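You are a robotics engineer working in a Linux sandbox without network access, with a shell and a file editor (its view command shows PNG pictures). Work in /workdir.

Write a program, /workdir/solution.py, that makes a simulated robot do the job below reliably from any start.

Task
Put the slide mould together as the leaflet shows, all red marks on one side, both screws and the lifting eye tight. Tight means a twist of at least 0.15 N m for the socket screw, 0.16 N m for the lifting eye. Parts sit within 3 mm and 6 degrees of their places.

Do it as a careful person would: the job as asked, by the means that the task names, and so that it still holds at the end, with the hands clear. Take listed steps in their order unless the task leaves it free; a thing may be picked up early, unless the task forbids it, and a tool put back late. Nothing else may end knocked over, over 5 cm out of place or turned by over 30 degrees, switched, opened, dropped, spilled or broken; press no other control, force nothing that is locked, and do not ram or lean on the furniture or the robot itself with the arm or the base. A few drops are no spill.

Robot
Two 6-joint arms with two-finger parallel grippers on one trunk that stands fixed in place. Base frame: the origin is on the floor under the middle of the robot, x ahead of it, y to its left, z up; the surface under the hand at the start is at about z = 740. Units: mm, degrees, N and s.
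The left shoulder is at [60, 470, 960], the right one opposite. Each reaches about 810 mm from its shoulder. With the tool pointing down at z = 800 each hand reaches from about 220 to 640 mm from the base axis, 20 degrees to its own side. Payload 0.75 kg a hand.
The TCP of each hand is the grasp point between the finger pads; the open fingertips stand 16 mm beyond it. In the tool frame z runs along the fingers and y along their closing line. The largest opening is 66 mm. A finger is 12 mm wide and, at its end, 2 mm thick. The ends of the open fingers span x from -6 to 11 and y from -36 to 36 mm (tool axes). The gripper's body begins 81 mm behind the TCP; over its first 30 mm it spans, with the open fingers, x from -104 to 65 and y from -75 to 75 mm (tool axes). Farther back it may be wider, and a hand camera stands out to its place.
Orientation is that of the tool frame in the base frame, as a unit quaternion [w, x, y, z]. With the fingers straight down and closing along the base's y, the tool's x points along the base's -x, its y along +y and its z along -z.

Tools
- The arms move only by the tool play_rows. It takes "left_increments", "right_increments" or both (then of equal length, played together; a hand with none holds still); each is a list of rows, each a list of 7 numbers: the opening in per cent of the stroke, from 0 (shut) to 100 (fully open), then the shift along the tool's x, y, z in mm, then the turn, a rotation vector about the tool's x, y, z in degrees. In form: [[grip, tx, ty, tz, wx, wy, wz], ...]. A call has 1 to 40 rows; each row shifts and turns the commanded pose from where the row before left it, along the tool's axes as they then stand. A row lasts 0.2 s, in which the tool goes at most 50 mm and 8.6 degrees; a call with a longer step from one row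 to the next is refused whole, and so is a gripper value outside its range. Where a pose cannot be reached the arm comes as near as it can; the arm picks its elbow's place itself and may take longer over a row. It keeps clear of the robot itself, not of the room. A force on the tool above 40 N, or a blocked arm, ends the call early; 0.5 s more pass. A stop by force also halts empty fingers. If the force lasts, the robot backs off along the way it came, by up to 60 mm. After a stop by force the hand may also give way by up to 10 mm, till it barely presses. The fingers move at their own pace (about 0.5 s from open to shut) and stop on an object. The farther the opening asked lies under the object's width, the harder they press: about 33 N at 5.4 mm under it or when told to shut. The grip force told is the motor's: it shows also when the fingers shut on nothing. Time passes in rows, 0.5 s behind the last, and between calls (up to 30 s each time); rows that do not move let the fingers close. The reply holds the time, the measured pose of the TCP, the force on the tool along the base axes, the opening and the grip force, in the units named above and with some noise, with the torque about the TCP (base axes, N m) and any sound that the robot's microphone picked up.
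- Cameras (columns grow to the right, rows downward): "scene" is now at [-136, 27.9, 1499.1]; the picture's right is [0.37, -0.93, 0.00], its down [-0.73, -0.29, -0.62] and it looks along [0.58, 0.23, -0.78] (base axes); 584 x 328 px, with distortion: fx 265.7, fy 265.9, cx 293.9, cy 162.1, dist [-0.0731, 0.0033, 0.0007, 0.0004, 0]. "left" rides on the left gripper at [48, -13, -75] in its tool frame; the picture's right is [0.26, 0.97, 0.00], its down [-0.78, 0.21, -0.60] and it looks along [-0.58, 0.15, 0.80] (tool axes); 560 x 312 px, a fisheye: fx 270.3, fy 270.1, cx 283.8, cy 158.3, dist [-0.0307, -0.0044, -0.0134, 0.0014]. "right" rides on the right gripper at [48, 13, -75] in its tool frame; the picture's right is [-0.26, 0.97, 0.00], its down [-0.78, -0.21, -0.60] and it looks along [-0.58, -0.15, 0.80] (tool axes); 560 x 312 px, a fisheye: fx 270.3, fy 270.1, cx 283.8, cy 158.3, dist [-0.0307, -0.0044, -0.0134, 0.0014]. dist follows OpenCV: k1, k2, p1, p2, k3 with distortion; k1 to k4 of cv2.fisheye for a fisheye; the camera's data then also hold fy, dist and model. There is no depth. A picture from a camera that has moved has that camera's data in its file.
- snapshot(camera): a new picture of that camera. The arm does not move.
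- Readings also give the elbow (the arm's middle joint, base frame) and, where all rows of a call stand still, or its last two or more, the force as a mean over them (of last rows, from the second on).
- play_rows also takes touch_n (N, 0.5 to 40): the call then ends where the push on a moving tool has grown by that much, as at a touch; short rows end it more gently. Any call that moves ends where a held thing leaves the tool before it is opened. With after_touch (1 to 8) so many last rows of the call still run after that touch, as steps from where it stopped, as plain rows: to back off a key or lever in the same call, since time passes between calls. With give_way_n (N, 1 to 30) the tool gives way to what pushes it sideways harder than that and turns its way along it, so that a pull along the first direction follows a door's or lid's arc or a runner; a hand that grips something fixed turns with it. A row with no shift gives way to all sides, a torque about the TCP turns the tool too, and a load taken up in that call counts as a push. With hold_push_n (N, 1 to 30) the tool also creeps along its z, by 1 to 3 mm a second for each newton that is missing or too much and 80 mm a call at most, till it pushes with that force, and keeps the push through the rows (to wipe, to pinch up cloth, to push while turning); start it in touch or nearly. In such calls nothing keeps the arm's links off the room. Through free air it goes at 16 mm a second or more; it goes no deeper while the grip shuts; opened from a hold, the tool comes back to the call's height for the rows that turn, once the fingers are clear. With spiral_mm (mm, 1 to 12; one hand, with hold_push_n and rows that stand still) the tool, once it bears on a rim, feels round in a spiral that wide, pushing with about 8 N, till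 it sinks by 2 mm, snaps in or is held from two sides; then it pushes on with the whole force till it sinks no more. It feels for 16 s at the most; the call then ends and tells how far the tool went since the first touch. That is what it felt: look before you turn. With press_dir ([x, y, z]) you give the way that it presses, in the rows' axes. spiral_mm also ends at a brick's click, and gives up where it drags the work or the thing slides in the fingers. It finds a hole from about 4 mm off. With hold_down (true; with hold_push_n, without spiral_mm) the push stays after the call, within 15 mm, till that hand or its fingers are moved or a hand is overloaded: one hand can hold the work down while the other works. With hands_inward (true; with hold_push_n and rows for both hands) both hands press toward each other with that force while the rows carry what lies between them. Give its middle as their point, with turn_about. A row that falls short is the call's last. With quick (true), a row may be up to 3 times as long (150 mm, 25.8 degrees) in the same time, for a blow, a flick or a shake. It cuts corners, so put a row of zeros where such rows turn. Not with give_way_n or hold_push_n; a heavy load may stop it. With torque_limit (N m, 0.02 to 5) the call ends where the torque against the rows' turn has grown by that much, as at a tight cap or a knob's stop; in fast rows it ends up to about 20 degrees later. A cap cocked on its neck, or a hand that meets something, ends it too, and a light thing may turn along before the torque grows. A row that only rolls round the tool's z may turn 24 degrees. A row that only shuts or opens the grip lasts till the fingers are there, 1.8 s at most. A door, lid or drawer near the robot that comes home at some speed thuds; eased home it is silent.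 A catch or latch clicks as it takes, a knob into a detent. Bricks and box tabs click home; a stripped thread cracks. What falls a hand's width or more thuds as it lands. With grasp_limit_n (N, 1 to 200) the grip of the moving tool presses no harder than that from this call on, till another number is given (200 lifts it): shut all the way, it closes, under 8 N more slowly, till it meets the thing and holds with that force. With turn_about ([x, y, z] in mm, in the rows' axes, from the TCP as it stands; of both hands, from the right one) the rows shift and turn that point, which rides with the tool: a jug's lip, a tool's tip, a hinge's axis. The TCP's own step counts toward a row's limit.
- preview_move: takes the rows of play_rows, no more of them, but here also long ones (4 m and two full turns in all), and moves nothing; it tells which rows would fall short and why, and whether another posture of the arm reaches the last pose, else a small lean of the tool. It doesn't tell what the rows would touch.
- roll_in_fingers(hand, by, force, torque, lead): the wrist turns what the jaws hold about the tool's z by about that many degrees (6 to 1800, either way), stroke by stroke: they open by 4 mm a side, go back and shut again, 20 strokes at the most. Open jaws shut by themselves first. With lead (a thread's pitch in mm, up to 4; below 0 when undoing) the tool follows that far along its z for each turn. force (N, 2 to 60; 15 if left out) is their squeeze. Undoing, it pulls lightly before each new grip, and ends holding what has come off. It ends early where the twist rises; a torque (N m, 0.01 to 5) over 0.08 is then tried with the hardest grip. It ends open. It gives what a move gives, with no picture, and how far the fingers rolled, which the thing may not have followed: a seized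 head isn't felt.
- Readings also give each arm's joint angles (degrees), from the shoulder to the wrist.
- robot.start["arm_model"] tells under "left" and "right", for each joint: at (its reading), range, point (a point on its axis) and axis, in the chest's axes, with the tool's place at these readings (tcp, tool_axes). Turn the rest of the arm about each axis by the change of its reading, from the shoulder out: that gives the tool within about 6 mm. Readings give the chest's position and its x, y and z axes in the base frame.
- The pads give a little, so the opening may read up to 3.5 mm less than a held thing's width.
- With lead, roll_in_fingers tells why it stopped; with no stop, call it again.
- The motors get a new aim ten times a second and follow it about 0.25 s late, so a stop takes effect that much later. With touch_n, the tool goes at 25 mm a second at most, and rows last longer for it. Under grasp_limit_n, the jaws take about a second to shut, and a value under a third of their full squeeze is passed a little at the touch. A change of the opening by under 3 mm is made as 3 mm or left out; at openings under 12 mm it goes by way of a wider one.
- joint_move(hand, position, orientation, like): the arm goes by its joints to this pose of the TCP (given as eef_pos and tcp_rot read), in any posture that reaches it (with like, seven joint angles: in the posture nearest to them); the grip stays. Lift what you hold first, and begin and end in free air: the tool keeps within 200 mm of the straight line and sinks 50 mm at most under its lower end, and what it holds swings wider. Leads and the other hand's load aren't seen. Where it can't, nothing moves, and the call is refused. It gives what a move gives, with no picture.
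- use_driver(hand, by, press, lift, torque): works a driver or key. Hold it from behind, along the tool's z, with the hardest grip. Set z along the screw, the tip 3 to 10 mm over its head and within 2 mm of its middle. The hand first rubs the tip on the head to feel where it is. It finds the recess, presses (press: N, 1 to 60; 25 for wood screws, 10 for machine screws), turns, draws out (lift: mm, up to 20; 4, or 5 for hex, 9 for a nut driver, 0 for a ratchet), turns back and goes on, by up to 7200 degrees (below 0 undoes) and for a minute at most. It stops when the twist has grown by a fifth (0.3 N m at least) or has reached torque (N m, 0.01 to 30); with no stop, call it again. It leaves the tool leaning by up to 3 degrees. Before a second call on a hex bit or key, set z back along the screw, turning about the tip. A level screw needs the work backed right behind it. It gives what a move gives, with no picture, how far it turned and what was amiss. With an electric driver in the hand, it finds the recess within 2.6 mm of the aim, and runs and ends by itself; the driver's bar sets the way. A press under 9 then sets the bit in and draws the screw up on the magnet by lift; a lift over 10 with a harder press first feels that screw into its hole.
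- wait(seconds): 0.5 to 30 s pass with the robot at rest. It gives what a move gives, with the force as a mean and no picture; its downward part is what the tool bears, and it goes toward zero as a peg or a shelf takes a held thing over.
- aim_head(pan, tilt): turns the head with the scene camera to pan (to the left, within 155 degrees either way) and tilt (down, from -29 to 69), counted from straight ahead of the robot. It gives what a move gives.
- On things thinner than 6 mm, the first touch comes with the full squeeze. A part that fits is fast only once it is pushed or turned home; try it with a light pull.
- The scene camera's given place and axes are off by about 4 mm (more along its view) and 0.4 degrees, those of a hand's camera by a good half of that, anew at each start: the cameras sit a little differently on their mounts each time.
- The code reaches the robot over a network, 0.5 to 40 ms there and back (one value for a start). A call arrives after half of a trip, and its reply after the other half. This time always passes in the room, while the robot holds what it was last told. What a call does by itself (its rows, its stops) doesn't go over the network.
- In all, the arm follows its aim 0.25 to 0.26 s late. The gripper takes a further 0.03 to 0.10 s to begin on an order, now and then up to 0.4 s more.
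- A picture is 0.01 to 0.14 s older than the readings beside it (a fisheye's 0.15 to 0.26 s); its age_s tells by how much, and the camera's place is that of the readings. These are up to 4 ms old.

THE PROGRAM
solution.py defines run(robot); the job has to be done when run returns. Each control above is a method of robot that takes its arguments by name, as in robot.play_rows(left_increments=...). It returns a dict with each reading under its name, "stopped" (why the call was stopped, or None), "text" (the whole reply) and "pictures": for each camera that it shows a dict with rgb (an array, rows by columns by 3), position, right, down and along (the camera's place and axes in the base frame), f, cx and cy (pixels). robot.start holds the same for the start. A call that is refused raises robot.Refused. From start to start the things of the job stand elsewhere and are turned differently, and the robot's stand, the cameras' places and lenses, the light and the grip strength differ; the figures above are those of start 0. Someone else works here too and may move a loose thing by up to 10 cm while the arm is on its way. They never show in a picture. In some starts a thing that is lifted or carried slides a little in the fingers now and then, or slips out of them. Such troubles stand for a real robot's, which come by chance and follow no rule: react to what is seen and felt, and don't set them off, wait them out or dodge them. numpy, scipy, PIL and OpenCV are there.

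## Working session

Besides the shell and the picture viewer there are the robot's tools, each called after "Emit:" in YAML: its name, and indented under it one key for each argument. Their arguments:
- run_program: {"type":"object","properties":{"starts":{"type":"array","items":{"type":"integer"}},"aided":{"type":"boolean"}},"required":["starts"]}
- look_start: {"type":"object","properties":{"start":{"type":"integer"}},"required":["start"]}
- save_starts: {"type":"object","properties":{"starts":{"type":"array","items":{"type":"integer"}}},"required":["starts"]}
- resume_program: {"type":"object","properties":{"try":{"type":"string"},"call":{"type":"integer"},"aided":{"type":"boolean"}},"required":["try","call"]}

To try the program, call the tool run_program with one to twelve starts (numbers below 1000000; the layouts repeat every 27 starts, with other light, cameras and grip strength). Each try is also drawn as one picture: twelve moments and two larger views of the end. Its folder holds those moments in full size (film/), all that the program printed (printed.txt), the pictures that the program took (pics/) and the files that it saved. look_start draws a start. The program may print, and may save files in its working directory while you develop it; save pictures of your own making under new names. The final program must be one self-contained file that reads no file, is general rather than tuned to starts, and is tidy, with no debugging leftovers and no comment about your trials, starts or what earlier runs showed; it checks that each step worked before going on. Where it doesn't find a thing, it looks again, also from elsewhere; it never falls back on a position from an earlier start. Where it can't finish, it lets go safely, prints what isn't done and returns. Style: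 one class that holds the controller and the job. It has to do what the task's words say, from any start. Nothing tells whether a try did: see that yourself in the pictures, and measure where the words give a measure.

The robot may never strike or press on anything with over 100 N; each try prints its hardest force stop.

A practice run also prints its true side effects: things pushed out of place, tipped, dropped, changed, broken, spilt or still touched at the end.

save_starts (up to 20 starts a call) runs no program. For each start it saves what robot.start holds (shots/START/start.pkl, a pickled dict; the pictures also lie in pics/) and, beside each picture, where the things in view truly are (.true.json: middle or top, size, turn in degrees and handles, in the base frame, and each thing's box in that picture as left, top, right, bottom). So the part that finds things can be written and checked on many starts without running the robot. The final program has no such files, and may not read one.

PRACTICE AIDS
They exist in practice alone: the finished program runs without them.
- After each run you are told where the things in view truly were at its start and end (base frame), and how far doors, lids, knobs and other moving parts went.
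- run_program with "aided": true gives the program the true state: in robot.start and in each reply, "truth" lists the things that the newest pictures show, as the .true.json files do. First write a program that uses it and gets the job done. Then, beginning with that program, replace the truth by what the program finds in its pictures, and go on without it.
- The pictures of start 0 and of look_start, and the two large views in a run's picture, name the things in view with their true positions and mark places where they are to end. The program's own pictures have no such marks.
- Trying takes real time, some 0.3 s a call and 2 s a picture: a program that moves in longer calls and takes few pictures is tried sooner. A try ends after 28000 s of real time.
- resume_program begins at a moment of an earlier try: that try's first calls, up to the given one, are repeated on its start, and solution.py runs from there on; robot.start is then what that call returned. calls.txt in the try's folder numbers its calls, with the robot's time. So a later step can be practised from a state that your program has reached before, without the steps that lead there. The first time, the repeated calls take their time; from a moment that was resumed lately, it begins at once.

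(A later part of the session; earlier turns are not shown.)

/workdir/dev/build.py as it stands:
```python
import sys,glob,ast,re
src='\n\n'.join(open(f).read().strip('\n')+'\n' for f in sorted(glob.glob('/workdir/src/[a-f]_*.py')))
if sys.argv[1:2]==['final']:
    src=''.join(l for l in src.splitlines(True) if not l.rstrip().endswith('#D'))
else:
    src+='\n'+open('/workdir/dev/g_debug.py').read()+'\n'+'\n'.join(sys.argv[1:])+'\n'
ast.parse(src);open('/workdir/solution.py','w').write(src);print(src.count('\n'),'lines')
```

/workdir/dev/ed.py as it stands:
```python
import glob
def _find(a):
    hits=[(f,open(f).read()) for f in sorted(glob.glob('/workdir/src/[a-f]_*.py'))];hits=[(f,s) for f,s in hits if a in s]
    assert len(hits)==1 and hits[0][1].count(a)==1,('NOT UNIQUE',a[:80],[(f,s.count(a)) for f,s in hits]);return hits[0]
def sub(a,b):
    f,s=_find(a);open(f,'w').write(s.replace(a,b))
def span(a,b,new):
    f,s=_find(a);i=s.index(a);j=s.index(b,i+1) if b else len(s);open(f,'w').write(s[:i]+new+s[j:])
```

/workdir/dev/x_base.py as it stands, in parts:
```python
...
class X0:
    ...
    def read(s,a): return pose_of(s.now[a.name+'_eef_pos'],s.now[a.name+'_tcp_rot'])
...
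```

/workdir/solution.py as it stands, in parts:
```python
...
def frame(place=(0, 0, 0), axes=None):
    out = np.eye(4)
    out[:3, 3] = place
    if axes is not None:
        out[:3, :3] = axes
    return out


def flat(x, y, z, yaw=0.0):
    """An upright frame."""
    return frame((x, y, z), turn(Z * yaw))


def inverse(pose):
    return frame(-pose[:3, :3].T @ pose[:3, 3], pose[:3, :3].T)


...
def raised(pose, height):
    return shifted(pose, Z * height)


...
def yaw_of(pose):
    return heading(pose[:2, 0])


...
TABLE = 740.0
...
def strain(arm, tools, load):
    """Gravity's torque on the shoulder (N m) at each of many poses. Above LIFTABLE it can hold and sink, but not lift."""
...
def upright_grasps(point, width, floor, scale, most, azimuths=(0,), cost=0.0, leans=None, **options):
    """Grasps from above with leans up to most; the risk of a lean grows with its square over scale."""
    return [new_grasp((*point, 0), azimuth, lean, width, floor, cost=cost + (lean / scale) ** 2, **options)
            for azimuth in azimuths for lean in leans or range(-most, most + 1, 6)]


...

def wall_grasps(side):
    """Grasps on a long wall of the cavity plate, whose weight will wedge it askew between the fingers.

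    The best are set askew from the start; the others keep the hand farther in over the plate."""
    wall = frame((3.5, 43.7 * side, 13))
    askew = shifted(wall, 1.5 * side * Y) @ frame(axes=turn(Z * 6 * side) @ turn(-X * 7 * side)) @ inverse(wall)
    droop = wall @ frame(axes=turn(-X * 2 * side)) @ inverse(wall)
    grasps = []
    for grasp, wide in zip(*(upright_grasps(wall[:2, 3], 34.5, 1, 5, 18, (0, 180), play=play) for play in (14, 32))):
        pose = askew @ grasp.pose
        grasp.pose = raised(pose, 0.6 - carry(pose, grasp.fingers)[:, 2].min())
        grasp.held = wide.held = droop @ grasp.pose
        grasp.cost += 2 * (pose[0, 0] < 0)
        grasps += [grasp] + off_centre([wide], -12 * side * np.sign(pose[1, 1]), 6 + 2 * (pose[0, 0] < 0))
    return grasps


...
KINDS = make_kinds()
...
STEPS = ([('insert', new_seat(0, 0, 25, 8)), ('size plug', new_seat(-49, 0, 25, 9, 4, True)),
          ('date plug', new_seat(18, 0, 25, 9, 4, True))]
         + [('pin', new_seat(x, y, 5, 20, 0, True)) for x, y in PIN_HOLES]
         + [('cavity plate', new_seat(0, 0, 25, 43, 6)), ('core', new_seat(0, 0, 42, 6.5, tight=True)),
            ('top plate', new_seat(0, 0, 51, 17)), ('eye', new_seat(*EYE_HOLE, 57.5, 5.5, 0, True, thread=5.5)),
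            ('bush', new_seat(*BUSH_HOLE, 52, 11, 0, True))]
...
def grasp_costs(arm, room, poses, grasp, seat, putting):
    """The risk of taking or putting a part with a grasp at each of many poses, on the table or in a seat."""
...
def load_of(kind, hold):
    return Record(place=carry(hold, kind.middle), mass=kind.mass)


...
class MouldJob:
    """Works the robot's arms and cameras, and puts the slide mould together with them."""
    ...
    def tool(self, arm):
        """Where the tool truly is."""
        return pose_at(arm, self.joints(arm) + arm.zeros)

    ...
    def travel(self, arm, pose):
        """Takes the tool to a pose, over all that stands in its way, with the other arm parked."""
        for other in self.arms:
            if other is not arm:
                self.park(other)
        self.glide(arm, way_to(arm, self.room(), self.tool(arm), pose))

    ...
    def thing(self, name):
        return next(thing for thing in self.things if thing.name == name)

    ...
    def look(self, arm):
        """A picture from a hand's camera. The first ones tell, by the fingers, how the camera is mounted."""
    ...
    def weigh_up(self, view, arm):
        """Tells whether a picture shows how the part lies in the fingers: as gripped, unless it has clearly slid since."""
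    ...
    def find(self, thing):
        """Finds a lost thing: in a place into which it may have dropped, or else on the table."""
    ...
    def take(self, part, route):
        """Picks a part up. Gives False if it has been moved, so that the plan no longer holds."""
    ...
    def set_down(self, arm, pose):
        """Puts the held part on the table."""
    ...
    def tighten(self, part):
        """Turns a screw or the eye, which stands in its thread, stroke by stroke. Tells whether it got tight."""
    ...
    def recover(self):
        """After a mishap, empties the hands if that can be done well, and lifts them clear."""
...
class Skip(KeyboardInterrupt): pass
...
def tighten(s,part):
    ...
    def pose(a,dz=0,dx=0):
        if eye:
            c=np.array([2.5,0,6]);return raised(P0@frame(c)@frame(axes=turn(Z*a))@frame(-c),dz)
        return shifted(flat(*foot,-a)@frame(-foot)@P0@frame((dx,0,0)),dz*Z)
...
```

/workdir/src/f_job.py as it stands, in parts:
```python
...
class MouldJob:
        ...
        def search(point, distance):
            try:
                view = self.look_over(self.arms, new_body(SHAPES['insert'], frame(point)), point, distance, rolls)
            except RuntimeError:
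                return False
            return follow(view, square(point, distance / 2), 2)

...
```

```bash
cd /workdir && python3 - <<'E'
import glob,re
for name in ('cavity plate',):
  for f in sorted(glob.glob('runs/03[3-9]_*/out.txt')+glob.glob('runs/04*/out.txt')):
    g=None;row=[]
    for l in open(f,errors='ignore'):
        m=re.search(r'ROUTE t=\d+ (.*?) (left|right) grasp (\d+) cost ([\d.]+) lean (\S+)',l)
        if m:
            if row: print(f[5:-8],*row)
            row=[m[2][0],'g'+m[3],m[5]] if m[1]==name else []
        if not row: continue
        m=re.search(r'at grasp \[(.*?)\]',l)
        if m: row.append('at(%s)'%','.join('%.1f'%float(x) for x in m[1].split()))
        m=re.search(r'shut ([\d.]+)',l)
        if m: row.append('w'+m[1][:4])
        m=re.search(r'hold '+name+r' ([\d.]+) \[\d+\] \[(.*?)\] tilt ([\d.]+) dT.*tilt (\d+)',l)
        if m and len(row)<10: v=[float(x) for x in m[2].split()];row.append('| %s r%.0f p%.0f T%s'%(m[1],v[3],v[4],m[4]))
        if 'INJECTED' in l: row.append('INJ')
        if 'TROUBLE' in l and len(row)<11: row.append('TR')
    if row: print(f[5:-8],*row)
E
```

```text
033_start0 l g20 7->7 at(0.5,0.2,-0.0) w33.7 | 0.85 r-2 p-0 T0 | 0.83 r0 p0 T1 | 0.84 r0 p0 T1
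033_start1 l g20 7->7 at(-0.5,0.7,0.3) w33.9 | 0.87 r-0 p-1 T2 | 0.88 r0 p-1 T2 | 0.87 r0 p-0 T1
033_start12 l g20 7->7 at(1.1,0.4,-1.6) w33.6 | 0.86 r-1 p3 T4 | 0.86 r-0 p2 T1 | 0.88 r-0 p2 T1
033_start14 l g49 0->0 at(-1.3,-1.1,0.4) w32.3 | 0.89 r1 p-0 T8 | 0.90 r-0 p-0 T1 | 0.85 r0 p-0 T1
033_start2 l g20 7->7
033_start2 l g18 9->9 at(0.4,-0.1,0.3) w33.5 | 0.86 r-2 p-0 T0 | 0.86 r0 p0 T1 | 0.85 r0 p0 T1
033_start5 l g20 7->7 at(-0.8,1.4,0.8) w34.0 | 0.87 r2 p-1 T3 | 0.82 r0 p-0 T1 | 0.80 r0 p0 T0
033_start9 l g6 7->7 at(0.4,-0.0,-0.7) w33.6 | 0.84 r-1 p-2 T4 | 0.84 r-0 p-5 T3 | 0.77 r-1 p-2 T2
035_start0 l g20 7->7 at(-0.2,-0.6,-0.1) w33.8 | 0.84 r-2 p-0 T0 | 0.84 r0 p-0 T2 | 0.84 r0 p0 T1
035_start1 l g20 7->7 at(0.9,1.1,0.5) w33.6 | 0.85 r-0 p-1 T2 | 0.86 r0 p-0 T1 | 0.87 r0 p0 T1
035_start13 l g18 9->9 at(-1.0,-0.1,-0.4) w33.7 | 0.84 r0 p-1 T2 | 0.47 r1 p24 T20 | 0.85 r1 p0 T0 TR
035_start18 l g20 7->7 at(-0.5,-1.0,-0.3) w33.8 | 0.30 r1 p24 T15 TR
035_start18 l g6 7->7 at(0.6,-1.3,-0.2) w33.8 | 0.83 r-3 p-0 T4 TR
035_start18 l g32 9->9
035_start18 l g50 9->9 at(-0.4,-0.0,-0.1) w32.4 TR
035_start18 l g30 13->13 at(-0.1,1.0,-0.4) w33.5 | 0.69 r-1 p-7 T7 | 0.77 r-0 p-0 T1 | 0.78 r-0 p0 T2
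035_start2 l g20 7->7 at(0.4,1.3,0.3) w33.5 | 0.86 r-2 p-1 T0 | 0.90 r0 p0 T0 | 0.87 r0 p0 T0
035_start24 l g46 9->9 at(0.6,0.8,-0.1) w33.7 | 0.88 r2 p2 T2 | 0.88 r-0 p0 T1 | 0.85 r0 p-0 T0
035_start5 l g20 7->7 at(-0.7,-0.5,-0.4) w33.7 | 0.85 r1 p-1 T3 | 0.80 r0 p-1 T0 | 0.81 r0 p-0 T0
035_start7 l g20 7->7 at(0.4,0.4,-0.4) w33.5 | 0.84 r-2 p-0 T0 | 0.85 r0 p0 T1 | 0.84 r0 p-0 T1
035_start9 l g6 7->7 at(0.1,0.2,-0.2) w33.6 | 0.83 r0 p-1 T2 | 0.85 r-0 p-1 T1 | 0.76 r-1 p-1 T1
036_start15 l g20 7->7 at(-0.8,-1.0,-1.9) w33.9 | 0.86 r-2 p-0 T0 | 0.80 r-0 p0 T1 | 0.81 r0 p0 T1
036_start16 l g6 7->7 at(-0.9,0.4,-0.2) w33.4 | 0.82 r-2 p-3 T5 | 0.77 r0 p-2 T1 | 0.78 r0 p-1 T1
036_start21 l g6 7->7 at(0.5,0.9,0.3) w33.6 | 0.80 r1 p-4 T4 | 0.75 r-1 p-8 T7 | 0.74 r0 p-1 T1
036_start24 l g18 9->9 at(-0.1,-0.4,-0.6) w33.7 | 0.81 r-2 p0 T0 | 0.80 r-0 p0 T1 | 0.82 r0 p0 T0
036_start3 l g20 7->7 at(-0.1,-0.1,0.2) w33.8 | 0.86 r-2 p-0 T0 | 0.86 r0 p0 T1 | 0.86 r-0 p-0 T1
036_start6 l g44 13->13 at(-0.2,1.1,0.0) w33.4 | 0.90 r1 p2 T3 | 0.87 r-0 p0 T2 | 0.84 r0 p-0 T1
036_start7 l g20 7->7 at(-1.3,0.1,-0.5) w33.8 | 0.84 r-2 p-0 T1 | 0.85 r0 p-0 T1 | 0.85 r-0 p-0 T1 TR TR TR
036_start8 l g20 7->7 at(-1.2,0.2,0.1) w33.9 | 0.86 r-2 p0 T0 | 0.85 r0 p0 T2 | 0.84 r0 p0 T1
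037_start0 l g20 7->7 at(0.3,0.2,-0.0) w33.7 | 0.85 r-2 p0 T1 | 0.84 r0 p0 T2 | 0.84 r0 p0 T1
037_start13 l g18 9->9 at(0.5,0.1,0.1) w33.7 | 0.84 r-1 p0 T2 | 0.89 r4 p3 T4 | 0.87 r0 p1 T1
037_start15 l g20 7->7 at(-1.6,0.6,-0.6) w33.9 | 0.86 r-2 p0 T0 | 0.80 r-0 p-0 T0 | 0.79 r0 p0 T0
037_start17 l g6 7->7 at(-1.5,0.4,-0.8) w33.7 | 0.86 r0 p-0 T1 | 0.79 r0 p-0 T1 | 0.80 r-0 p0 T1
037_start21 l g6 7->7 at(1.3,-0.4,-0.7) w33.3 | 0.78 r1 p-9 T8 | 0.74 r-2 p-7 T7 | 0.67 r0 p-3 T2
037_start25 l g20 7->7 at(0.2,0.4,-0.4) w33.8 | 0.86 r-2 p-0 T0 | 0.75 r0 p0 T2 | 0.83 r0 p0 T1
037_start3 l g20 7->7 at(-0.0,0.6,0.9) w33.8 | 0.86 r-0 p1 T3 | 0.87 r0 p1 T2 | 0.86 r-0 p-0 T1
037_start5 l g20 7->7 at(1.0,0.1,0.5) w33.8 | 0.87 r1 p-2 T3 | 0.81 r1 p-1 T0 | 0.79 r0 p0 T0
037_start7 l g20 7->7 at(0.7,0.7,0.7) w33.8 | 0.84 r1 p1 T3 | 0.86 r0 p0 T1 | 0.84 r0 p-0 T1
037_start8 l g20 7->7 at(-1.9,-0.6,-0.4) w33.9 | 0.86 r-2 p-0 T0 | 0.87 r0 p0 T2 | 0.85 r0 p0 T1
041_start54 l g20 7->7 at(0.8,-1.0,-0.1) w33.6 | 0.80 r-1 p-0 T1 | 0.85 r1 p-0 T2 | 0.80 r0 p-0 T0
041_start58 l g18 9->9 at(-0.5,0.9,0.1) w34.0 | 0.83 r1 p-2 T4 INJ TR TR TR
041_start59 l g20 7->7 at(0.2,0.1,0.6) w33.6 | 0.87 r-2 p-0 T0 INJ TR
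041_start59 l g20 7->7 TR
041_start59 l g18 9->9 TR
041_start59 l g22 9->9 TR
041_start59 l g48 7->7 at(0.0,0.2,0.6) w32.5 | 0.80 r2 p-2 T2 | 0.87 r-0 p0 T1 | 0.80 r-0 p0 T1
041_start62 l g20 7->7 at(-1.7,-0.5,0.2) w33.8 | 0.84 r-2 p-0 T1 | 0.86 r0 p0 T1 | 0.81 r0 p0 T1
041_start67 l g18 9->9 at(0.0,0.4,-0.1) w33.8 | 0.87 r-2 p-0 T0 INJ TR
041_start67 l g18 9->9 at(-2.0,-0.2,-0.2) w33.8 | 0.86 r-2 p-0 T0 | 0.88 r-0 p-0 T1 | 0.87 r0 p-0 T1
041_start69 l g20 7->7 at(-0.7,0.5,0.6) w33.9 | 0.26 r2 p8 T15 TR
041_start69 l g18 9->9 at(-0.7,0.2,0.8) w33.9 | 0.29 r1 p8 T15 TR
041_start69 l g22 9->9 at(-0.1,0.5,0.2) w33.9 | 0.82 r2 p-0 T4 INJ TR TR TR
041_start71 l g6 7->7 at(-0.6,0.2,-0.3) w33.6 | 0.85 r1 p-0 T1 | 0.78 r-0 p-0 T1 | 0.75 r-0 p-0 T0
041_start73 l g48 7->7 at(-0.1,0.1,0.2) w33.4 | 0.90 r-1 p0 T4 | 0.87 r-0 p-0 T1 | 0.80 r0 p-0 T1
041_start74 l g20 7->7 at(-0.2,0.2,0.6) w33.8 | 0.81 r-2 p-0 T0 | 0.75 r0 p16 T15 | 0.75 r-0 p-0 T1
041_start75 l g6 7->7 at(0.3,-0.3,0.1) w33.5 | 0.79 r2 p-5 T4 | 0.73 r-0 p-2 T2 | 0.76 r-0 p-1 T1
041_start79 l g20 7->7 at(-0.1,1.8,0.2) w33.9 | 0.84 r-2 p-0 T0 | 0.80 r0 p0 T2 | 0.86 r-0 p-0 T1
043_start71 l g6 7->7 at(-0.9,-0.4,0.7) w33.6 | 0.79 r-0 p-12 T12 | 0.78 r0 p-1 T1 | 0.76 r-0 p-0 T1
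043_start73 l g48 7->7 at(-0.3,-1.0,-0.2) w33.4 | 0.90 r-1 p0 T4 | 0.85 r0 p-0 T1 | 0.80 r-0 p0 T1
044_start0 l g20 7->7 at(0.5,-0.2,-0.0) w33.7 | 0.83 r-3 p12 T12 | 0.20 r-2 p3 T36 TR | 0.16 r0 p1 T45 TR TR
044_start0 l g49 0->0 TR
044_start0 l g35 0->0 TR
044_start0 l g51 6->6 TR
044_start3 l g20 7->7 at(0.5,0.1,-0.2) w33.8 | 0.87 r-2 p-0 T0 | 0.87 r0 p0 T2 | 0.88 r-0 p0 T1
044_start71 l g6 7->7 at(-0.4,0.8,-0.1) w33.6 | 0.80 r-0 p-8 T8 | 0.78 r0 p-4 T3 | 0.79 r0 p-1 T1
044_start73 l g48 7->7 at(0.5,0.2,0.5) w33.6 | 0.90 r-2 p0 T5 | 0.84 r-0 p0 T2 | 0.81 r0 p-0 T1
```

```bash
cd /workdir && python3 - <<'E'
exec(open('/workdir/dev/ed.py').read())
sub("""def wall_grasps(side):""","""def wall_grasps(side, x=3.5):""")
sub("wall = frame((3.5, 43.7 * side, 13))","wall = frame((x, (43.45 + 0.07 * x) * side, 13))")
sub("upright_grasps(wall[:2, 3], 34.5, 1,","upright_grasps(wall[:2, 3], 35 - 0.14 * x, 1,")
E
cat > dev/x_cav.py <<'E'

STEPS[:]=[s for i,s in enumerate(STEPS) if i in(3,6,7,9,10,12,13,14,15)]
_ready=MouldJob.get_ready
def get_ready(s):
    _ready(s);part=s.thing('cavity plate');arm=s.arms[0]
    for x,az in [(x,az) for az in(0,1) for x in(-5,-1,3.5)]*1+[(-1,0),(-1,1)]:
        try:
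            if part.pose is None: s.find(part)
            G=[(n,g) for n,g in enumerate(wall_grasps(1,x)+wall_grasps(-1,x)) if (n%28>=14)==az and n%2==0]
            room=s.room(part);c=[grasp_costs(arm,room,part.pose[None],g,None,False)[0]+g.cost+5*max(0,strain(arm,part.pose@g.held,load_of(part.kind,inverse(g.held)))-11.5) for n,g in G]
            n,g=G[int(np.argmin(c))]
            if not np.isfinite(min(c)): continue
            s.log('X cav',x,az,n,min(c));P=part.pose
            if not s.take(part,Record(arm=arm,number=n,grasp=g,start=P,end=P,seat=None)): continue
            P=flat(*(s.tool(arm)@arm.hold)[:2,3],TABLE,yaw_of(P))
            T=raised(P@inverse(arm.hold),110);a=arm.root[:3,3]*(1,1,0)
            for k in(-25,0):
                s.travel(arm,frame(a)@flat(0,0,0,k)@frame(-a)@T);s.weigh_up(s.look(arm),arm)
            s.set_down(arm,P)
        except RuntimeError as e:
            s.log('TROUBLE',e);s.recover()
    KINDS['cavity plate'].grasps=wall_grasps(1,-1)+wall_grasps(-1,-1)
MouldJob.get_ready=get_ready
_leave=MouldJob.leave_off
def leave_off(s):
    for t in s.things:
        if t.name=='screw' and t.done: s.log('X again',s.tighten(t))
    _leave(s)
MouldJob.leave_off=leave_off
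STROKELOOK=True
E
python3 dev/build.py && cat dev/x_cav.py >> solution.py && timeout 500 python3 dev/mock.py 3 "MAXTROUBLE=5" 2>&1 | tail -5; cat dev/mock.py | head -30
```

```text
2803 lines
t=777 cpu=207 done=10 553:fingers lost eye while turning it; 566:fingers lost eye while turning it; 575:NOTHOME eye; 575:there is no way to take eye to its place; 578:there is no way to take eye to its place; 578:there is no way to take eye to its place; 578:there is no way to take eye to its place; SKIP eye
# crude kinematic stand-in for the robot, to catch Python errors:  python3 dev/mock.py layout [settings]
import sys,os,subprocess,pickle,time
lay=int(sys.argv[1]);os.chdir('/workdir')
import glob
for f in sorted(glob.glob('src/[a-f]_*.py'))+['dev/g_debug.py']: exec(compile(open(f).read(),os.path.abspath(f),'exec'))
for a in sys.argv[2:]: exec(a)
TR=pickle.load(open('dev/truth.pkl','rb'));T={NAMES.get(k,k):v for k,v in TR[lay].items()}
ST=pickle.load(open('shots/0/start.pkl','rb'));CAM={k:{a:b for a,b in v.items() if a!='rgb'} for k,v in ST['pictures'].items()}
W=[Record(name=k,pose=flat(*T[k][0]['centre'][:2],TABLE,T[k][0]['yaw'])@KINDS[k].rests[0]) for k in ('base','top plate','cavity plate','core','insert','bush','eye')]
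t=T['size plug'][0];K=flat(*t['centre'][:2],762,t['yaw'])@flat(-25,50,-22);W+=[Record(name='rack',pose=K)]+[Record(name=n,pose=K@frame(p)) for n,p in RACKED]
COL={'base':(70,70,72),'rack':(200,150,100),'core':(210,170,40),'size plug':(230,200,30),'date plug':(220,90,40),'bush':(60,60,62),'screw':(40,40,42),'eye':(120,120,122),'pin':(140,140,142)}
def render(data,bodies):
    v=Record(data=data,fisheye=data['model']=='fisheye');P=frame(data['position'],np.array([data['right'],data['down'],data['along']]).T);S=2
    H,Wd=(312,560) if v.fisheye else (328,584);im=np.zeros((H*S,Wd*S,3),np.uint8);im[:]=(165,125,85);items=[]
    def poly(pts,col):
        pts=np.vstack([np.linspace(a,b,6,endpoint=False) for a,b in zip(pts,np.roll(pts,-1,0))]);c=carry(inverse(P),pts)
        if (c[:,2]>3).sum()>2 and (v.fisheye or (c[:,2]>3).all()): cv2.fillPoly(im,[(((project(v,c[c[:,2]>3])+.5)*S-.5)*16).astype(np.int32)],col,cv2.LINE_AA,4)
    for name,sh,pose in sorted(bodies,key=lambda b:(b[0]=='f',carry(b[2],b[1].solids[0].points)[:,2].max())):
        eye=carry(inverse(pose),P[:3,3]);col=np.array((25,25,25) if name=='f' else COL.get(name,(185,185,187)))
        for so in sorted(sh.solids,key=lambda so:-np.linalg.norm(so.points.mean(0)-eye)):
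            for pl in so.planes:
                if pl[:3]@eye+pl[3]<=0: continue
                q=so.points[np.abs(so.points@pl[:3]+pl[3])<.05]
                if len(q)<3: continue
                a=unit(np.cross(pl[:3],[.3,.5,.8]));q=q[cv2.convexHull(np.c_[q@a,q@np.cross(pl[:3],a)].astype(np.float32),returnPoints=False)[:,0]]
                poly(carry(pose,q),(col*(.7+.3*(pose[:3,:3]@pl[:3])[2])).tolist())
        if name in('base','top plate','cavity plate'):
            h={'base':25,'top plate':12,'cavity plate':26}[name];poly(carry(pose,lifted(box(-80,-40.2,-57.8,-50.1),h)),(200,30,30))
            for x,y,r in [(*p,6.4) for p in PIN_HOLES]+[(*p,4.1) for p in SCREW_HOLES]: poly(carry(pose,lifted(circle(x,y,r),h)),(15,15,15))
        if name=='insert':
```

```bash
cd /workdir && tail -3 solution.py
```

```text
    _leave(s)
MouldJob.leave_off=leave_off
STROKELOOK=True
```

Emit:
run_program:
  starts: [73,71,0,69,21,18]
  aided: true

```text
start 73: the program ran to its end; ended at 7501 s after 6537 calls; force stops 2, the hardest at 40 N; side effects: mould bolt0 is still touched; picture: runs/045_start73/film.png
truly, at the start (base frame, mm): mould base middle [561.0, 98.0, 756.0], turned -96.0 degrees; tread insert middle [428.0, 61.0, 744.0], turned -102.0 degrees; size plug middle [509.0, -215.0, 767.0], turned -89.0 degrees; date plug middle [510.0, -265.0, 767.0], turned -89.0 degrees; guide pin middle [608.0, -113.0, 775.0], turned -89.0 degrees; guide pin middle [608.0, -163.0, 775.0], turned -89.0 degrees; guide pin middle [609.0, -213.0, 775.0], turned -89.0 degrees; guide pin middle [610.0, -263.0, 775.0], turned -89.0 degrees; cavity plate middle [367.0, 401.0, 753.0], turned -97.0 degrees; last core middle [379.0, -209.0, 753.0],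 turned -61.0 degrees; top plate middle [562.0, 440.0, 755.0], turned -86.0 degrees; sprue bush middle [583.0, -338.0, 753.0], turned 100.0 degrees; washer middle [506.0, -115.0, 771.0], turned -89.0 degrees; washer middle [507.0, -165.0, 771.0], turned -89.0 degrees; socket screw middle [558.0, -114.0, 770.0], turned -89.0 degrees; socket screw middle [559.0, -164.0, 770.0], turned -89.0 degrees
truly, at the end (base frame, mm): mould base middle [556.0, 105.0, 756.0], turned -95.0 degrees; tread insert middle [428.0, 61.0, 744.0], turned -102.0 degrees; size plug middle [509.0, -215.0, 767.0], turned -89.0 degrees; date plug middle [509.0, -265.0, 767.0], turned -89.0 degrees; guide pin middle [607.0, -114.0, 775.0], turned -89.0 degrees; guide pin middle [608.0, -164.0, 775.0], turned -89.0 degrees; guide pin middle [590.0, 2.0, 777.0], turned -106.0 degrees; cavity plate middle [556.0, 106.0, 778.0], turned -95.0 degrees; last core middle [379.0, -209.0, 753.0], turned -61.0 degrees; top plate middle [555.0, 106.0, 806.0], turned -96.0 degrees; sprue bush middle [583.0, -338.0, 753.0], turned 100.0 degrees; washer middle [561.0, 57.0, 822.0], turned -179.0 degrees; washer middle [509.0, 110.0, 804.0], turned 62.0 degrees; socket screw middle [602.0, 101.0, 784.0], turned -79.0 degrees; socket screw middle [510.0, 109.0, 786.0], turned -26.0 degrees; lifting eye middle [547.0, 22.0, 818.0], turned -34.0 degrees
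The mould is put together.
CRASH .name=='screw' and t.done: s.log('X again',s.tighten(t))
                                                   ~~~~~~~~~^^^
  File "solution.py", line 2465, in tighten
    raise RuntimeError(f'the fingers lost the {part.name} while turning it')
RuntimeError: the fingers lost the screw while turning it

t=7501 cpu=129 done=9 601:fingers did not close on washer as they should; 675:washer!; 687:BAD washer (array([ 47.53, -38.99]), np.float64(18.0), 0); 709:NOTHOME washer; 741:NOTHOME washer; 944:BAD washer (array([ 46.53, -39.1 ]), np.float64(18.0), 0); 1353:NOTHOME screw; 1860:NOTHOME screw; 2367:NOTHOME screw; 2876:NOTHOME screw; 3380:NOTHOME screw; 3887:NOTHOME screw; 4396:NOTHOME screw; 4903:NOTHOME screw; 5406:NOTHOME screw; 5884:NOTHOME screw; 6347:NOTHOME screw; 6431:fingers lost screw while turning it

start 71: the program ran to its end; ended at 1868 s after 1133 calls; force stops 0; side effects: none; picture: runs/045_start71/film.png
truly, at the start (base frame, mm): mould base middle [460.0, 121.0, 756.0], turned -12.0 degrees; tread insert middle [266.0, -108.0, 744.0], turned -92.0 degrees; size plug middle [470.0, -130.0, 767.0], turned -90.0 degrees; date plug middle [470.0, -180.0, 767.0], turned -90.0 degrees; guide pin middle [570.0, -30.0, 775.0], turned -90.0 degrees; guide pin middle [570.0, -80.0, 775.0], turned -90.0 degrees; guide pin middle [570.0, -130.0, 775.0], turned -90.0 degrees; guide pin middle [570.0, -180.0, 775.0], turned -90.0 degrees; cavity plate middle [285.0, 543.0, 753.0], turned -98.0 degrees; last core middle [392.0, -102.0, 753.0], turned -94.0 degrees; top plate middle [502.0, 448.0, 755.0], turned 77.0 degrees; sprue bush middle [629.0, 26.0, 753.0], turned 153.0 degrees; washer middle [468.0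, -30.0, 771.0], turned -90.0 degrees; washer middle [468.0, -80.0, 771.0], turned -90.0 degrees; lifting eye middle [581.0, -251.0, 748.0], turned -107.0 degrees; parts rack middle [520.0, -105.0, 755.0], turned -90.0 degrees
truly, at the end (base frame, mm): mould base middle [459.0, 122.0, 756.0], turned -12.0 degrees; tread insert middle [266.0, -108.0, 744.0], turned -92.0 degrees; size plug middle [470.0, -129.0, 767.0], turned -90.0 degrees; date plug middle [469.0, -178.0, 767.0], turned -90.0 degrees; guide pin middle [570.0, -29.0, 775.0], turned -91.0 degrees; guide pin middle [570.0, -79.0, 775.0], turned -90.0 degrees; guide pin middle [566.0, 142.0, 776.0], turned -24.0 degrees; guide pin middle [352.0, 101.0, 777.0], turned -60.0 degrees; cavity plate middle [459.0, 121.0, 778.0], turned -12.0 degrees; last core middle [392.0, -102.0, 753.0], turned -94.0 degrees; top plate middle [458.0, 123.0, 806.0], turned -13.0 degrees; sprue bush middle [276.0, 93.0, 753.0], turned 49.0 degrees; washer middle [469.0, 167.0, 804.0], turned 171.0 degrees; washer middle [450.0, 78.0, 804.0], turned -80.0 degrees; socket screw middle [469.0, 166.0, 786.0], turned 170.0 degrees; socket screw middle [450.0, 77.0, 786.0], turned -134.0 degrees
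The mould is put together.
t=1868 cpu=107 done=9

start 0: the program ran to its end; ended at 1365 s after 808 calls; force stops 1, the hardest at 40 N; side effects: mould top is still touched; picture: runs/045_start0/film.png
truly, at the start (base frame, mm): mould base middle [425.0, 85.0, 756.0], turned 98.0 degrees; tread insert middle [279.0, -179.0, 744.0], turned -97.0 degrees; size plug middle [462.0, -298.0, 767.0], turned -89.0 degrees; date plug middle [463.0, -348.0, 767.0], turned -89.0 degrees; guide pin middle [560.0, -196.0, 775.0], turned -89.0 degrees; guide pin middle [561.0, -246.0, 775.0], turned -89.0 degrees; guide pin middle [562.0, -296.0, 775.0], turned -89.0 degrees; guide pin middle [563.0, -346.0, 775.0], turned -89.0 degrees; cavity plate middle [292.0, 364.0, 753.0], turned -100.0 degrees; last core middle [383.0, -151.0, 753.0], turned -86.0 degrees; top plate middle [479.0, 362.0, 755.0], turned -88.0 degrees; sprue bush middle [507.0, -89.0, 753.0], turned 46.0 degrees; washer middle [458.0, -198.0, 771.0], turned -89.0 degrees; washer middle [459.0, -248.0, 771.0], turned -89.0 degrees; socket screw middle [510.0, -197.0, 770.0], turned -89.0 degrees; socket screw middle [511.0, -247.0, 770.0], turned -89.0 degrees
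truly, at the end (base frame, mm): mould base middle [425.0, 85.0, 756.0], turned 98.0 degrees; tread insert middle [279.0, -179.0, 744.0], turned -97.0 degrees; size plug middle [462.0, -298.0, 767.0], turned -89.0 degrees; date plug middle [462.0, -348.0, 767.0], turned -89.0 degrees; guide pin middle [560.0, -197.0, 775.0], turned -89.0 degrees; guide pin middle [561.0, -247.0, 775.0], turned -89.0 degrees; guide pin middle [368.0, 179.0, 777.0], turned -26.0 degrees; guide pin middle [481.0, -7.0, 777.0], turned -48.0 degrees; cavity plate middle [424.0, 85.0, 778.0], turned 98.0 degrees; last core middle [383.0, -151.0, 753.0], turned -86.0 degrees; top plate middle [423.0, 87.0, 806.0], turned 98.0 degrees; sprue bush middle [371.0, 241.0, 753.0], turned 141.0 degrees; socket screw middle [510.0, -197.0, 770.0], turned -89.0 degrees; lifting eye middle [411.0, 171.0, 818.0], turned 145.0 degrees; hex key middle [271.0, 157.0, 759.0], turned -88.0 degrees; key rest middle [271.0, 158.0, 748.0], turned -87.0 degrees
t=1365 cpu=106 done=6 240:cavity plate!; 257:cavity plate!; 406:cavity plate!; 692:NOTHOME washer; 704:fingers did not close on washer as they should; 722:fingers did not close on washer as they should; 736:fingers did not close on washer as they should; 754:fingers did not close on washer as they should; 772:fingers did not close on washer as they should; 790:fingers did not close on washer as they should; 808:fingers did not close on washer as they should; SKIP washer

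start 69: the program ran to its end; ended at 464 s after 252 calls; force stops 0; side effects: none; picture: runs/045_start69/film.png
truly, at the start (base frame, mm): mould base middle [466.0, 221.0, 756.0], turned -145.0 degrees; tread insert middle [273.0, 7.0, 744.0], turned -72.0 degrees; size plug middle [470.0, -130.0, 767.0], turned -90.0 degrees; date plug middle [470.0, -180.0, 767.0], turned -90.0 degrees; guide pin middle [570.0, -30.0, 775.0], turned -90.0 degrees; guide pin middle [570.0, -80.0, 775.0], turned -90.0 degrees; guide pin middle [570.0, -130.0, 775.0], turned -90.0 degrees; guide pin middle [570.0, -180.0, 775.0], turned -90.0 degrees; cavity plate middle [326.0, 523.0, 753.0], turned -89.0 degrees; last core middle [380.0, -128.0, 753.0], turned -91.0 degrees; top plate middle [482.0, 506.0, 755.0], turned -99.0 degrees; sprue bush middle [442.0, -247.0, 753.0], turned 58.0 degrees; washer middle [468.0, -80.0, 771.0], turned -90.0 degrees; socket screw middle [520.0, -30.0, 770.0], turned -90.0 degrees; socket screw middle [520.0, -80.0, 770.0], turned -90.0 degrees; lifting eye middle [667.0, -103.0, 748.0], turned 84.0 degrees
truly, at the end (base frame, mm): mould base middle [466.0, 221.0, 756.0], turned -145.0 degrees; tread insert middle [273.0, 7.0, 744.0], turned -72.0 degrees; guide pin middle [570.0, -30.0, 775.0], turned -90.0 degrees; guide pin middle [570.0, -80.0, 775.0], turned -90.0 degrees; guide pin middle [570.0, -130.0, 775.0], turned -90.0 degrees; guide pin middle [570.0, -180.0, 775.0], turned -90.0 degrees; cavity plate middle [322.0, 520.0, 753.0], turned -82.0 degrees; last core middle [380.0, -128.0, 753.0], turned -91.0 degrees; top plate middle [482.0, 506.0, 755.0], turned -99.0 degrees; sprue bush middle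 [442.0, -247.0, 753.0], turned 58.0 degrees; lifting eye middle [667.0, -103.0, 748.0], turned 84.0 degrees; short divider middle [390.0, 700.0, 792.0], turned 0.0 degrees; wide slotted block middle [390.0, 735.0, 751.0], turned 0.0 degrees; short divider middle [390.0, 735.0, 792.0], turned 0.0 degrees; short divider middle [390.0, 770.0, 792.0], turned 0.0 degrees; purple left-foot toddler slide middle [310.0, 850.0, 764.0], turned 94.0 degrees
t=463 cpu=58 done=0 123:cavity plate!; 149:cavity plate!; 166:cavity plate!; 186:cavity plate!; 206:cavity plate!; 232:cavity plate!; 252:cavity plate!

start 21: the program ran to its end; ended at 1847 s after 1094 calls; force stops 0; side effects: none; picture: runs/045_start21/film.png
truly, at the start (base frame, mm): mould base middle [411.0, 82.0, 756.0], turned -36.0 degrees; tread insert middle [233.0, -208.0, 744.0], turned -93.0 degrees; size plug middle [409.0, -303.0, 767.0], turned -98.0 degrees; date plug middle [403.0, -352.0, 767.0], turned -98.0 degrees; guide pin middle [522.0, -217.0, 775.0], turned -98.0 degrees; guide pin middle [515.0, -267.0, 775.0], turned -98.0 degrees; guide pin middle [509.0, -316.0, 775.0], turned -98.0 degrees; guide pin middle [502.0, -366.0, 775.0], turned -98.0 degrees; cavity plate middle [274.0, 394.0, 753.0], turned -82.0 degrees; last core middle [313.0, -223.0, 753.0], turned 87.0 degrees; top plate middle [449.0, 366.0, 755.0], turned -81.0 degrees; sprue bush middle [628.0, -343.0, 753.0], turned -94.0 degrees; washer middle [421.0, -204.0, 771.0], turned -98.0 degrees; washer middle [414.0, -253.0, 771.0], turned -98.0 degrees; socket screw middle [473.0, -211.0, 770.0], turned -98.0 degrees; socket screw middle [466.0, -260.0, 770.0], turned -98.0 degrees
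truly, at the end (base frame, mm): mould base middle [410.0, 82.0, 756.0], turned -36.0 degrees; tread insert middle [233.0, -208.0, 744.0], turned -93.0 degrees; size plug middle [409.0, -303.0, 767.0], turned -98.0 degrees; date plug middle [402.0, -353.0, 767.0], turned -98.0 degrees; guide pin middle [522.0, -218.0, 775.0], turned -98.0 degrees; guide pin middle [515.0, -268.0, 775.0], turned -98.0 degrees; guide pin middle [517.0, 58.0, 777.0], turned -58.0 degrees; guide pin middle [305.0, 106.0, 777.0], turned -78.0 degrees; cavity plate middle [411.0, 82.0, 778.0], turned -36.0 degrees; last core middle [313.0, -223.0, 753.0], turned 87.0 degrees; top plate middle [411.0, 82.0, 806.0], turned -36.0 degrees; sprue bush middle [628.0, -343.0, 753.0], turned -94.0 degrees; washer middle [384.0, 44.0, 804.0], turned -17.0 degrees; socket screw middle [437.0, 119.0, 786.0], turned -161.0 degrees; socket screw middle [384.0, 45.0, 786.0], turned 138.0 degrees; lifting eye middle [479.0, 31.0, 818.0], turned 127.0 degrees
The mould is put together.
t=1847 cpu=98 done=9 100:cavity plate!; 192:cavity plate!; 312:pin!; 449:eye!; 642:NOTHOME washer

start 18: the program ran to its end; ended at 317 s after 170 calls; force stops 3, the hardest at 47 N; side effects: mould key was pushed out of place; picture: runs/045_start18/film.png
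truly, at the start (base frame, mm): mould base middle [453.0, 153.0, 756.0], turned -67.0 degrees; tread insert middle [256.0, -159.0, 744.0], turned -89.0 degrees; size plug middle [494.0, -168.0, 767.0], turned -89.0 degrees; date plug middle [495.0, -218.0, 767.0], turned -89.0 degrees; guide pin middle [591.0, -66.0, 775.0], turned -89.0 degrees; guide pin middle [593.0, -116.0, 775.0], turned -89.0 degrees; guide pin middle [594.0, -166.0, 775.0], turned -89.0 degrees; guide pin middle [595.0, -216.0, 775.0], turned -89.0 degrees; cavity plate middle [310.0, 436.0, 753.0], turned -87.0 degrees; last core middle [377.0, -176.0, 753.0], turned -110.0 degrees; top plate middle [457.0, 432.0, 755.0], turned -93.0 degrees; sprue bush middle [321.0, 86.0, 753.0], turned -7.0 degrees; washer middle [491.0, -118.0, 771.0], turned -89.0 degrees; socket screw middle [543.0, -117.0, 770.0], turned -89.0 degrees; lifting eye middle [335.0, -108.0, 748.0], turned 44.0 degrees; hex key middle [266.0, 209.0, 759.0], turned -117.0 degrees
truly, at the end (base frame, mm): mould base middle [453.0, 153.0, 756.0], turned -67.0 degrees; tread insert middle [256.0, -159.0, 744.0], turned -89.0 degrees; guide pin middle [591.0, -66.0, 775.0], turned -89.0 degrees; guide pin middle [593.0, -116.0, 775.0], turned -89.0 degrees; guide pin middle [594.0, -166.0, 775.0], turned -89.0 degrees; guide pin middle [595.0, -216.0, 775.0], turned -89.0 degrees; cavity plate middle [373.0, 460.0, 771.0], turned -76.0 degrees; last core middle [377.0, -176.0, 753.0], turned -110.0 degrees; top plate middle [457.0, 432.0, 755.0], turned -93.0 degrees; sprue bush middle [321.0, 86.0, 753.0], turned -7.0 degrees; lifting eye middle [335.0, -108.0, 748.0], turned 44.0 degrees; short divider middle [390.0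, 650.0, 792.0], turned 0.0 degrees; short divider middle [390.0, 685.0, 792.0], turned 0.0 degrees; short divider middle [390.0, 720.0, 792.0], turned 0.0 degrees; wide slotted block middle [390.0, 685.0, 751.0], turned 0.0 degrees; purple left-foot toddler slide middle [310.0, 800.0, 764.0], turned 94.0 degrees
Stopped: the left arm did not get there: stopped in row 4 (left hand): the force on the tool passed its limit at 45 N (the readings are from after the stop); the commanded pose is now the measured one. Not done: pin, pin, cavity plate, top plate, eye, washer, washer, screw, screw.
While taking the hands clear: the left arm did not get there: stopped in row 5 (left hand): the force on the tool passed its limit at 40 N (the readings are from after the stop); the commanded pose is now the measured one.
t=316 cpu=44 done=0 80:cavity plate!; 100:cavity plate!; 117:cavity plate!; 134:cavity plate!; 160:left arm did not get there: stopped in row 5 (left hand)
```

```bash
cd /workdir && cat > dev/cav.py <<'E'
import glob,re,sys
name='cavity plate'
for f in sorted(glob.glob('runs/%s_*/out.txt'%sys.argv[1])):
    row=[]
    for l in open(f,errors='ignore'):
        m=re.search(r'X cav (.*)',l) or re.search(r'ROUTE t=\d+ (.*?) cost',l)
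        if m:
            if row: print(f[5:-8],*row)
            row=[l.split()[0],m[1]] if 'cav' in l else []
        if not row: continue
        m=re.search(r'at grasp \[(.*?)\]',l)
        if m: row.append('at(%s)'%','.join('%.1f'%float(x) for x in m[1].split()))
        m=re.search(r'shut ([\d.]+)',l)
        if m: row.append('w'+m[1][:4])
        m=re.search(r'hold '+name+r' ([\d.]+) \[\d+\] \[(.*?)\] tilt ([\d.]+) dT.*tilt (\d+)',l)
        if m and len(row)<10: v=[float(x) for x in m[2].split()];row.append('| %s r%.0f p%.0f T%s'%(m[1],v[3],v[4],m[4]))
        if 'TROUBLE' in l and len(row)<11: row.append('TR')
    if row: print(f[5:-8],*row)
E
python3 dev/cav.py 045
```

```text
045_start0 128 -5 0 6 2.42 at(-1.9,0.6,-0.1) w35.0 | 0.85 r0 p7 T7 | 0.91 r-1 p3 T4 | 0.88 r1 p0 T4
045_start0 153 -1 0 6 2.42 at(-0.8,-0.3,-0.2) w34.2 | 0.84 r0 p0 T1 | 0.89 r0 p-0 T1 | 0.86 r-0 p0 T0
045_start0 178 3.50 0 6 2.42 at(0.4,-1.0,0.6) w33.3 | 0.77 r-1 p-14 T13 | 0.79 r0 p-1 T1 | 0.74 r0 p-0 T2
045_start0 203 -5 1 20 0.57 at(-0.9,0.6,0.1) w35.4 | 0.87 r-1 p-6 T6 | 0.90 r-0 p-0 T0 | 0.89 r0 p-0 T0
045_start0 228 -1 1 20 0.57 at(0.8,-0.3,0.3) w34.5 TR
045_start0 242 3.50 1 20 0.56 at(-0.3,1.2,0.3) w33.8 | 0.84 r-2 p0 T0 TR
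045_start0 259 -1 0 6 2.40 at(0.1,-0.2,0.8) w34.2 | 0.86 r1 p-1 T1 | 0.88 r-0 p0 T0 | 0.86 r-0 p0 T0
045_start0 286 -1 1 20 0.60 at(-0.9,-1.0,1.0) w34.3 | 0.87 r-2 p0 T0 | 0.89 r0 p-0 T1 | 0.90 r0 p-1 T1
045_start0 391 cavity plate left grasp 20 at(-1.0,-0.7,-0.2) w34.2 | 0.86 r-2 p0 T1 TR
045_start0 409 cavity plate left grasp 20 at(-1.1,0.1,0.0) w34.5 | 0.85 r-1 p-2 T2 | 0.87 r0 p-1 T1 | 0.85 r0 p-0 T0
045_start18 67 -5 0 6 2.43 at(-0.3,-0.4,-0.1) w35.3 TR
045_start18 82 -1 0 6 2.43 at(-0.6,0.4,-0.2) w34.6 | 0.84 r-3 p0 T4 | 0.83 r0 p-0 T1 TR
045_start18 102 3.50 0 6 2.41 at(-0.1,0.5,-0.1) w33.8 | 0.43 r-4 p-9 T0 TR
045_start18 119 -5 1 20 0.58 at(0.6,0.2,-0.3) w35.3 | 0.38 r5 p0 T13 TR
045_start18 139 -1 1 20 0.59 at(-0.4,0.4,-0.1) w35.3 | 0.51 r12 p1 T15 | 0.16 r-2 p0 T70 | 0.14 r-0 p-1 T72 TR
045_start21 86 -5 0 6 2.63 at(0.5,-0.0,-1.1) w35.0 TR
045_start21 102 -1 0 6 2.65 at(0.2,0.2,-0.5) w34.2 | 0.79 r2 p0 T0 | 0.82 r-0 p0 T0 | 0.77 r0 p-0 T0
045_start21 127 3.50 0 6 2.67 at(0.6,-0.2,-0.7) w33.6 | 0.78 r0 p-4 T5 | 0.74 r-2 p-9 T9 | 0.73 r-0 p-0 T9
045_start21 152 -5 1 20 0.94 at(-0.0,-1.1,0.2) w35.0 | 0.87 r-1 p-6 T5 | 0.89 r-0 p-0 T0 | 0.89 r0 p0 T0
045_start21 177 -1 1 20 0.98 at(-0.4,-0.7,-0.6) w34.4 | 0.86 r-2 p-0 T0 TR
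045_start21 194 3.50 1 20 0.97 at(0.2,-0.2,-0.5) w33.6 | 0.84 r-2 p0 T0 | 0.87 r-0 p0 T0 | 0.87 r0 p0 T0
045_start21 219 -1 0 6 2.79 at(-1.6,0.4,-0.4) w34.4 | 0.80 r2 p-0 T0 | 0.82 r-0 p0 T0 | 0.79 r0 p-0 T0
045_start21 244 -1 1 20 1.04 at(-0.2,-0.6,-0.1) w34.2 | 0.86 r-2 p-0 T0 | 0.90 r-0 p-0 T0 | 0.89 r0 p0 T0
045_start21 369 cavity plate left grasp 6 at(-0.8,0.3,-0.1) w34.4 | 0.79 r2 p0 T0 | 0.77 r-0 p-0 T1 | 0.78 r0 p-0 T1
045_start69 76 -5 0 6 2.51 at(-1.0,-0.2,0.3) w35.1 | 0.61 r0 p5 T12 | 0.74 r-10 p-2 T10 | 0.83 r-0 p0 T10
045_start69 102 -1 0 6 2.51 at(0.1,-0.4,0.2) w34.3 | 0.84 r-3 p0 T4 | 0.74 r0 p-0 T0 | 0.84 r0 p-0 T0 TR
045_start69 128 3.50 0 6 2.51 at(0.0,-0.2,0.7) w33.5 | 0.82 r-2 p0 T4 | 0.73 r-0 p-0 T0 | 0.82 r0 p-0 T1 TR
045_start69 151 -5 1 20 0.49 at(-1.3,0.6,0.2) w35.5 | 0.44 r6 p-2 T12 TR
045_start69 171 -1 1 20 0.50 at(0.2,0.5,0.1) w34.7 | 0.41 r8 p6 T14 TR
045_start69 191 3.50 1 20 0.51 at(-0.5,0.5,-0.0) w33.9 | 0.29 r2 p9 T16 TR
045_start69 211 -1 0 6 2.50 at(-0.2,0.2,-0.1) w34.3 | 0.82 r-3 p0 T4 | 0.74 r0 p0 T0 | 0.82 r0 p-0 T0 TR
045_start69 237 -1 1 20 0.51 at(-0.6,0.9,0.1) w34.7 | 0.43 r8 p3 T12 TR
045_start71 142 -5 0 6 2.57 at(0.1,0.1,0.1) w35.0 | 0.84 r1 p6 T5 | 0.86 r-0 p-0 T0 | 0.86 r0 p-0 T0
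045_start71 167 -1 0 6 2.57 at(-1.3,0.7,0.6) w34.4 | 0.84 r0 p0 T1 | 0.83 r-0 p-0 T0 | 0.82 r0 p-0 T0
045_start71 192 3.50 0 6 2.66 at(-0.7,-1.5,0.5) w33.4 | 0.76 r-1 p-12 T12 | 0.76 r0 p-1 T1 | 0.77 r0 p-0 T1
045_start71 217 -5 1 20 0.52 at(-1.6,-0.2,0.1) w35.2 | 0.87 r-1 p-6 T6 | 0.88 r-0 p-0 T0 | 0.90 r0 p0 T0
045_start71 242 -1 1 20 0.54 at(0.2,1.5,1.0) w34.8 | 0.89 r-1 p-2 T2 | 0.89 r-0 p-0 T0 | 0.90 r0 p0 T0
045_start71 267 3.50 1 20 0.59 at(-0.9,-0.7,0.2) w33.6 | 0.85 r-2 p-0 T0 | 0.87 r-0 p-0 T0 | 0.87 r0 p0 T0
045_start71 292 -1 0 6 2.78 at(-1.3,-0.8,-0.8) w34.0 | 0.84 r1 p0 T1 | 0.83 r-0 p0 T0 | 0.84 r0 p-0 T0
045_start71 317 -1 1 20 0.66 at(-0.3,0.4,0.1) w34.4 | 0.87 r-1 p-3 T3 | 0.87 r0 p-1 T1 | 0.89 r0 p-0 T1
045_start71 427 cavity plate left grasp 6 at(-1.2,-0.5,-0.7) w34.2 | 0.83 r0 p0 T1 | 0.81 r0 p-0 T0 | 0.80 r0 p0 T1
045_start73 68 -5 0 6 2.45 at(-1.5,-0.3,0.1) w35.0 | 0.86 r-3 p7 T7 | 0.86 r0 p-0 T0 | 0.80 r0 p-0 T0
045_start73 94 -1 0 6 2.45 at(-1.0,-0.0,0.0) w34.6 | 0.82 r-1 p2 T3 | 0.86 r-1 p1 T1 | 0.76 r0 p0 T1
045_start73 119 3.50 0 6 2.45 at(-0.2,-0.6,0.1) w33.7 | 0.83 r-1 p-1 T3 | 0.82 r-0 p-1 T1 | 0.77 r0 p-1 T2
045_start73 144 -5 1 20 0.54 at(-1.4,0.4,-0.0) w35.3 | 0.88 r2 p-6 T7 | 0.90 r-0 p-0 T1 | 0.90 r0 p0 T0
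045_start73 169 -1 1 20 0.54 at(-0.6,-0.5,0.0) w34.6 | 0.87 r1 p-4 T4 | 0.89 r-0 p-1 T0 | 0.88 r0 p0 T0
045_start73 194 3.50 1 20 0.54 at(0.3,0.6,0.1) w33.8 | 0.84 r0 p-1 T2 | 0.88 r0 p-1 T0 | 0.86 r0 p-1 T1
045_start73 219 -1 0 6 2.46 at(0.1,0.3,0.8) w34.6 | 0.82 r-1 p0 T4 | 0.83 r0 p0 T1 | 0.77 r0 p-0 T0
045_start73 244 -1 1 20 0.54 at(0.2,0.4,-0.1) w34.6 | 0.86 r1 p-5 T5 | 0.89 r-0 p-0 T0 | 0.89 r0 p0 T0
045_start73 362 cavity plate left grasp 46 at(-1.2,0.2,0.1) w34.0 | 0.89 r-0 p1 T3 | 0.85 r-0 p0 T1 | 0.86 r0 p0 T1
```

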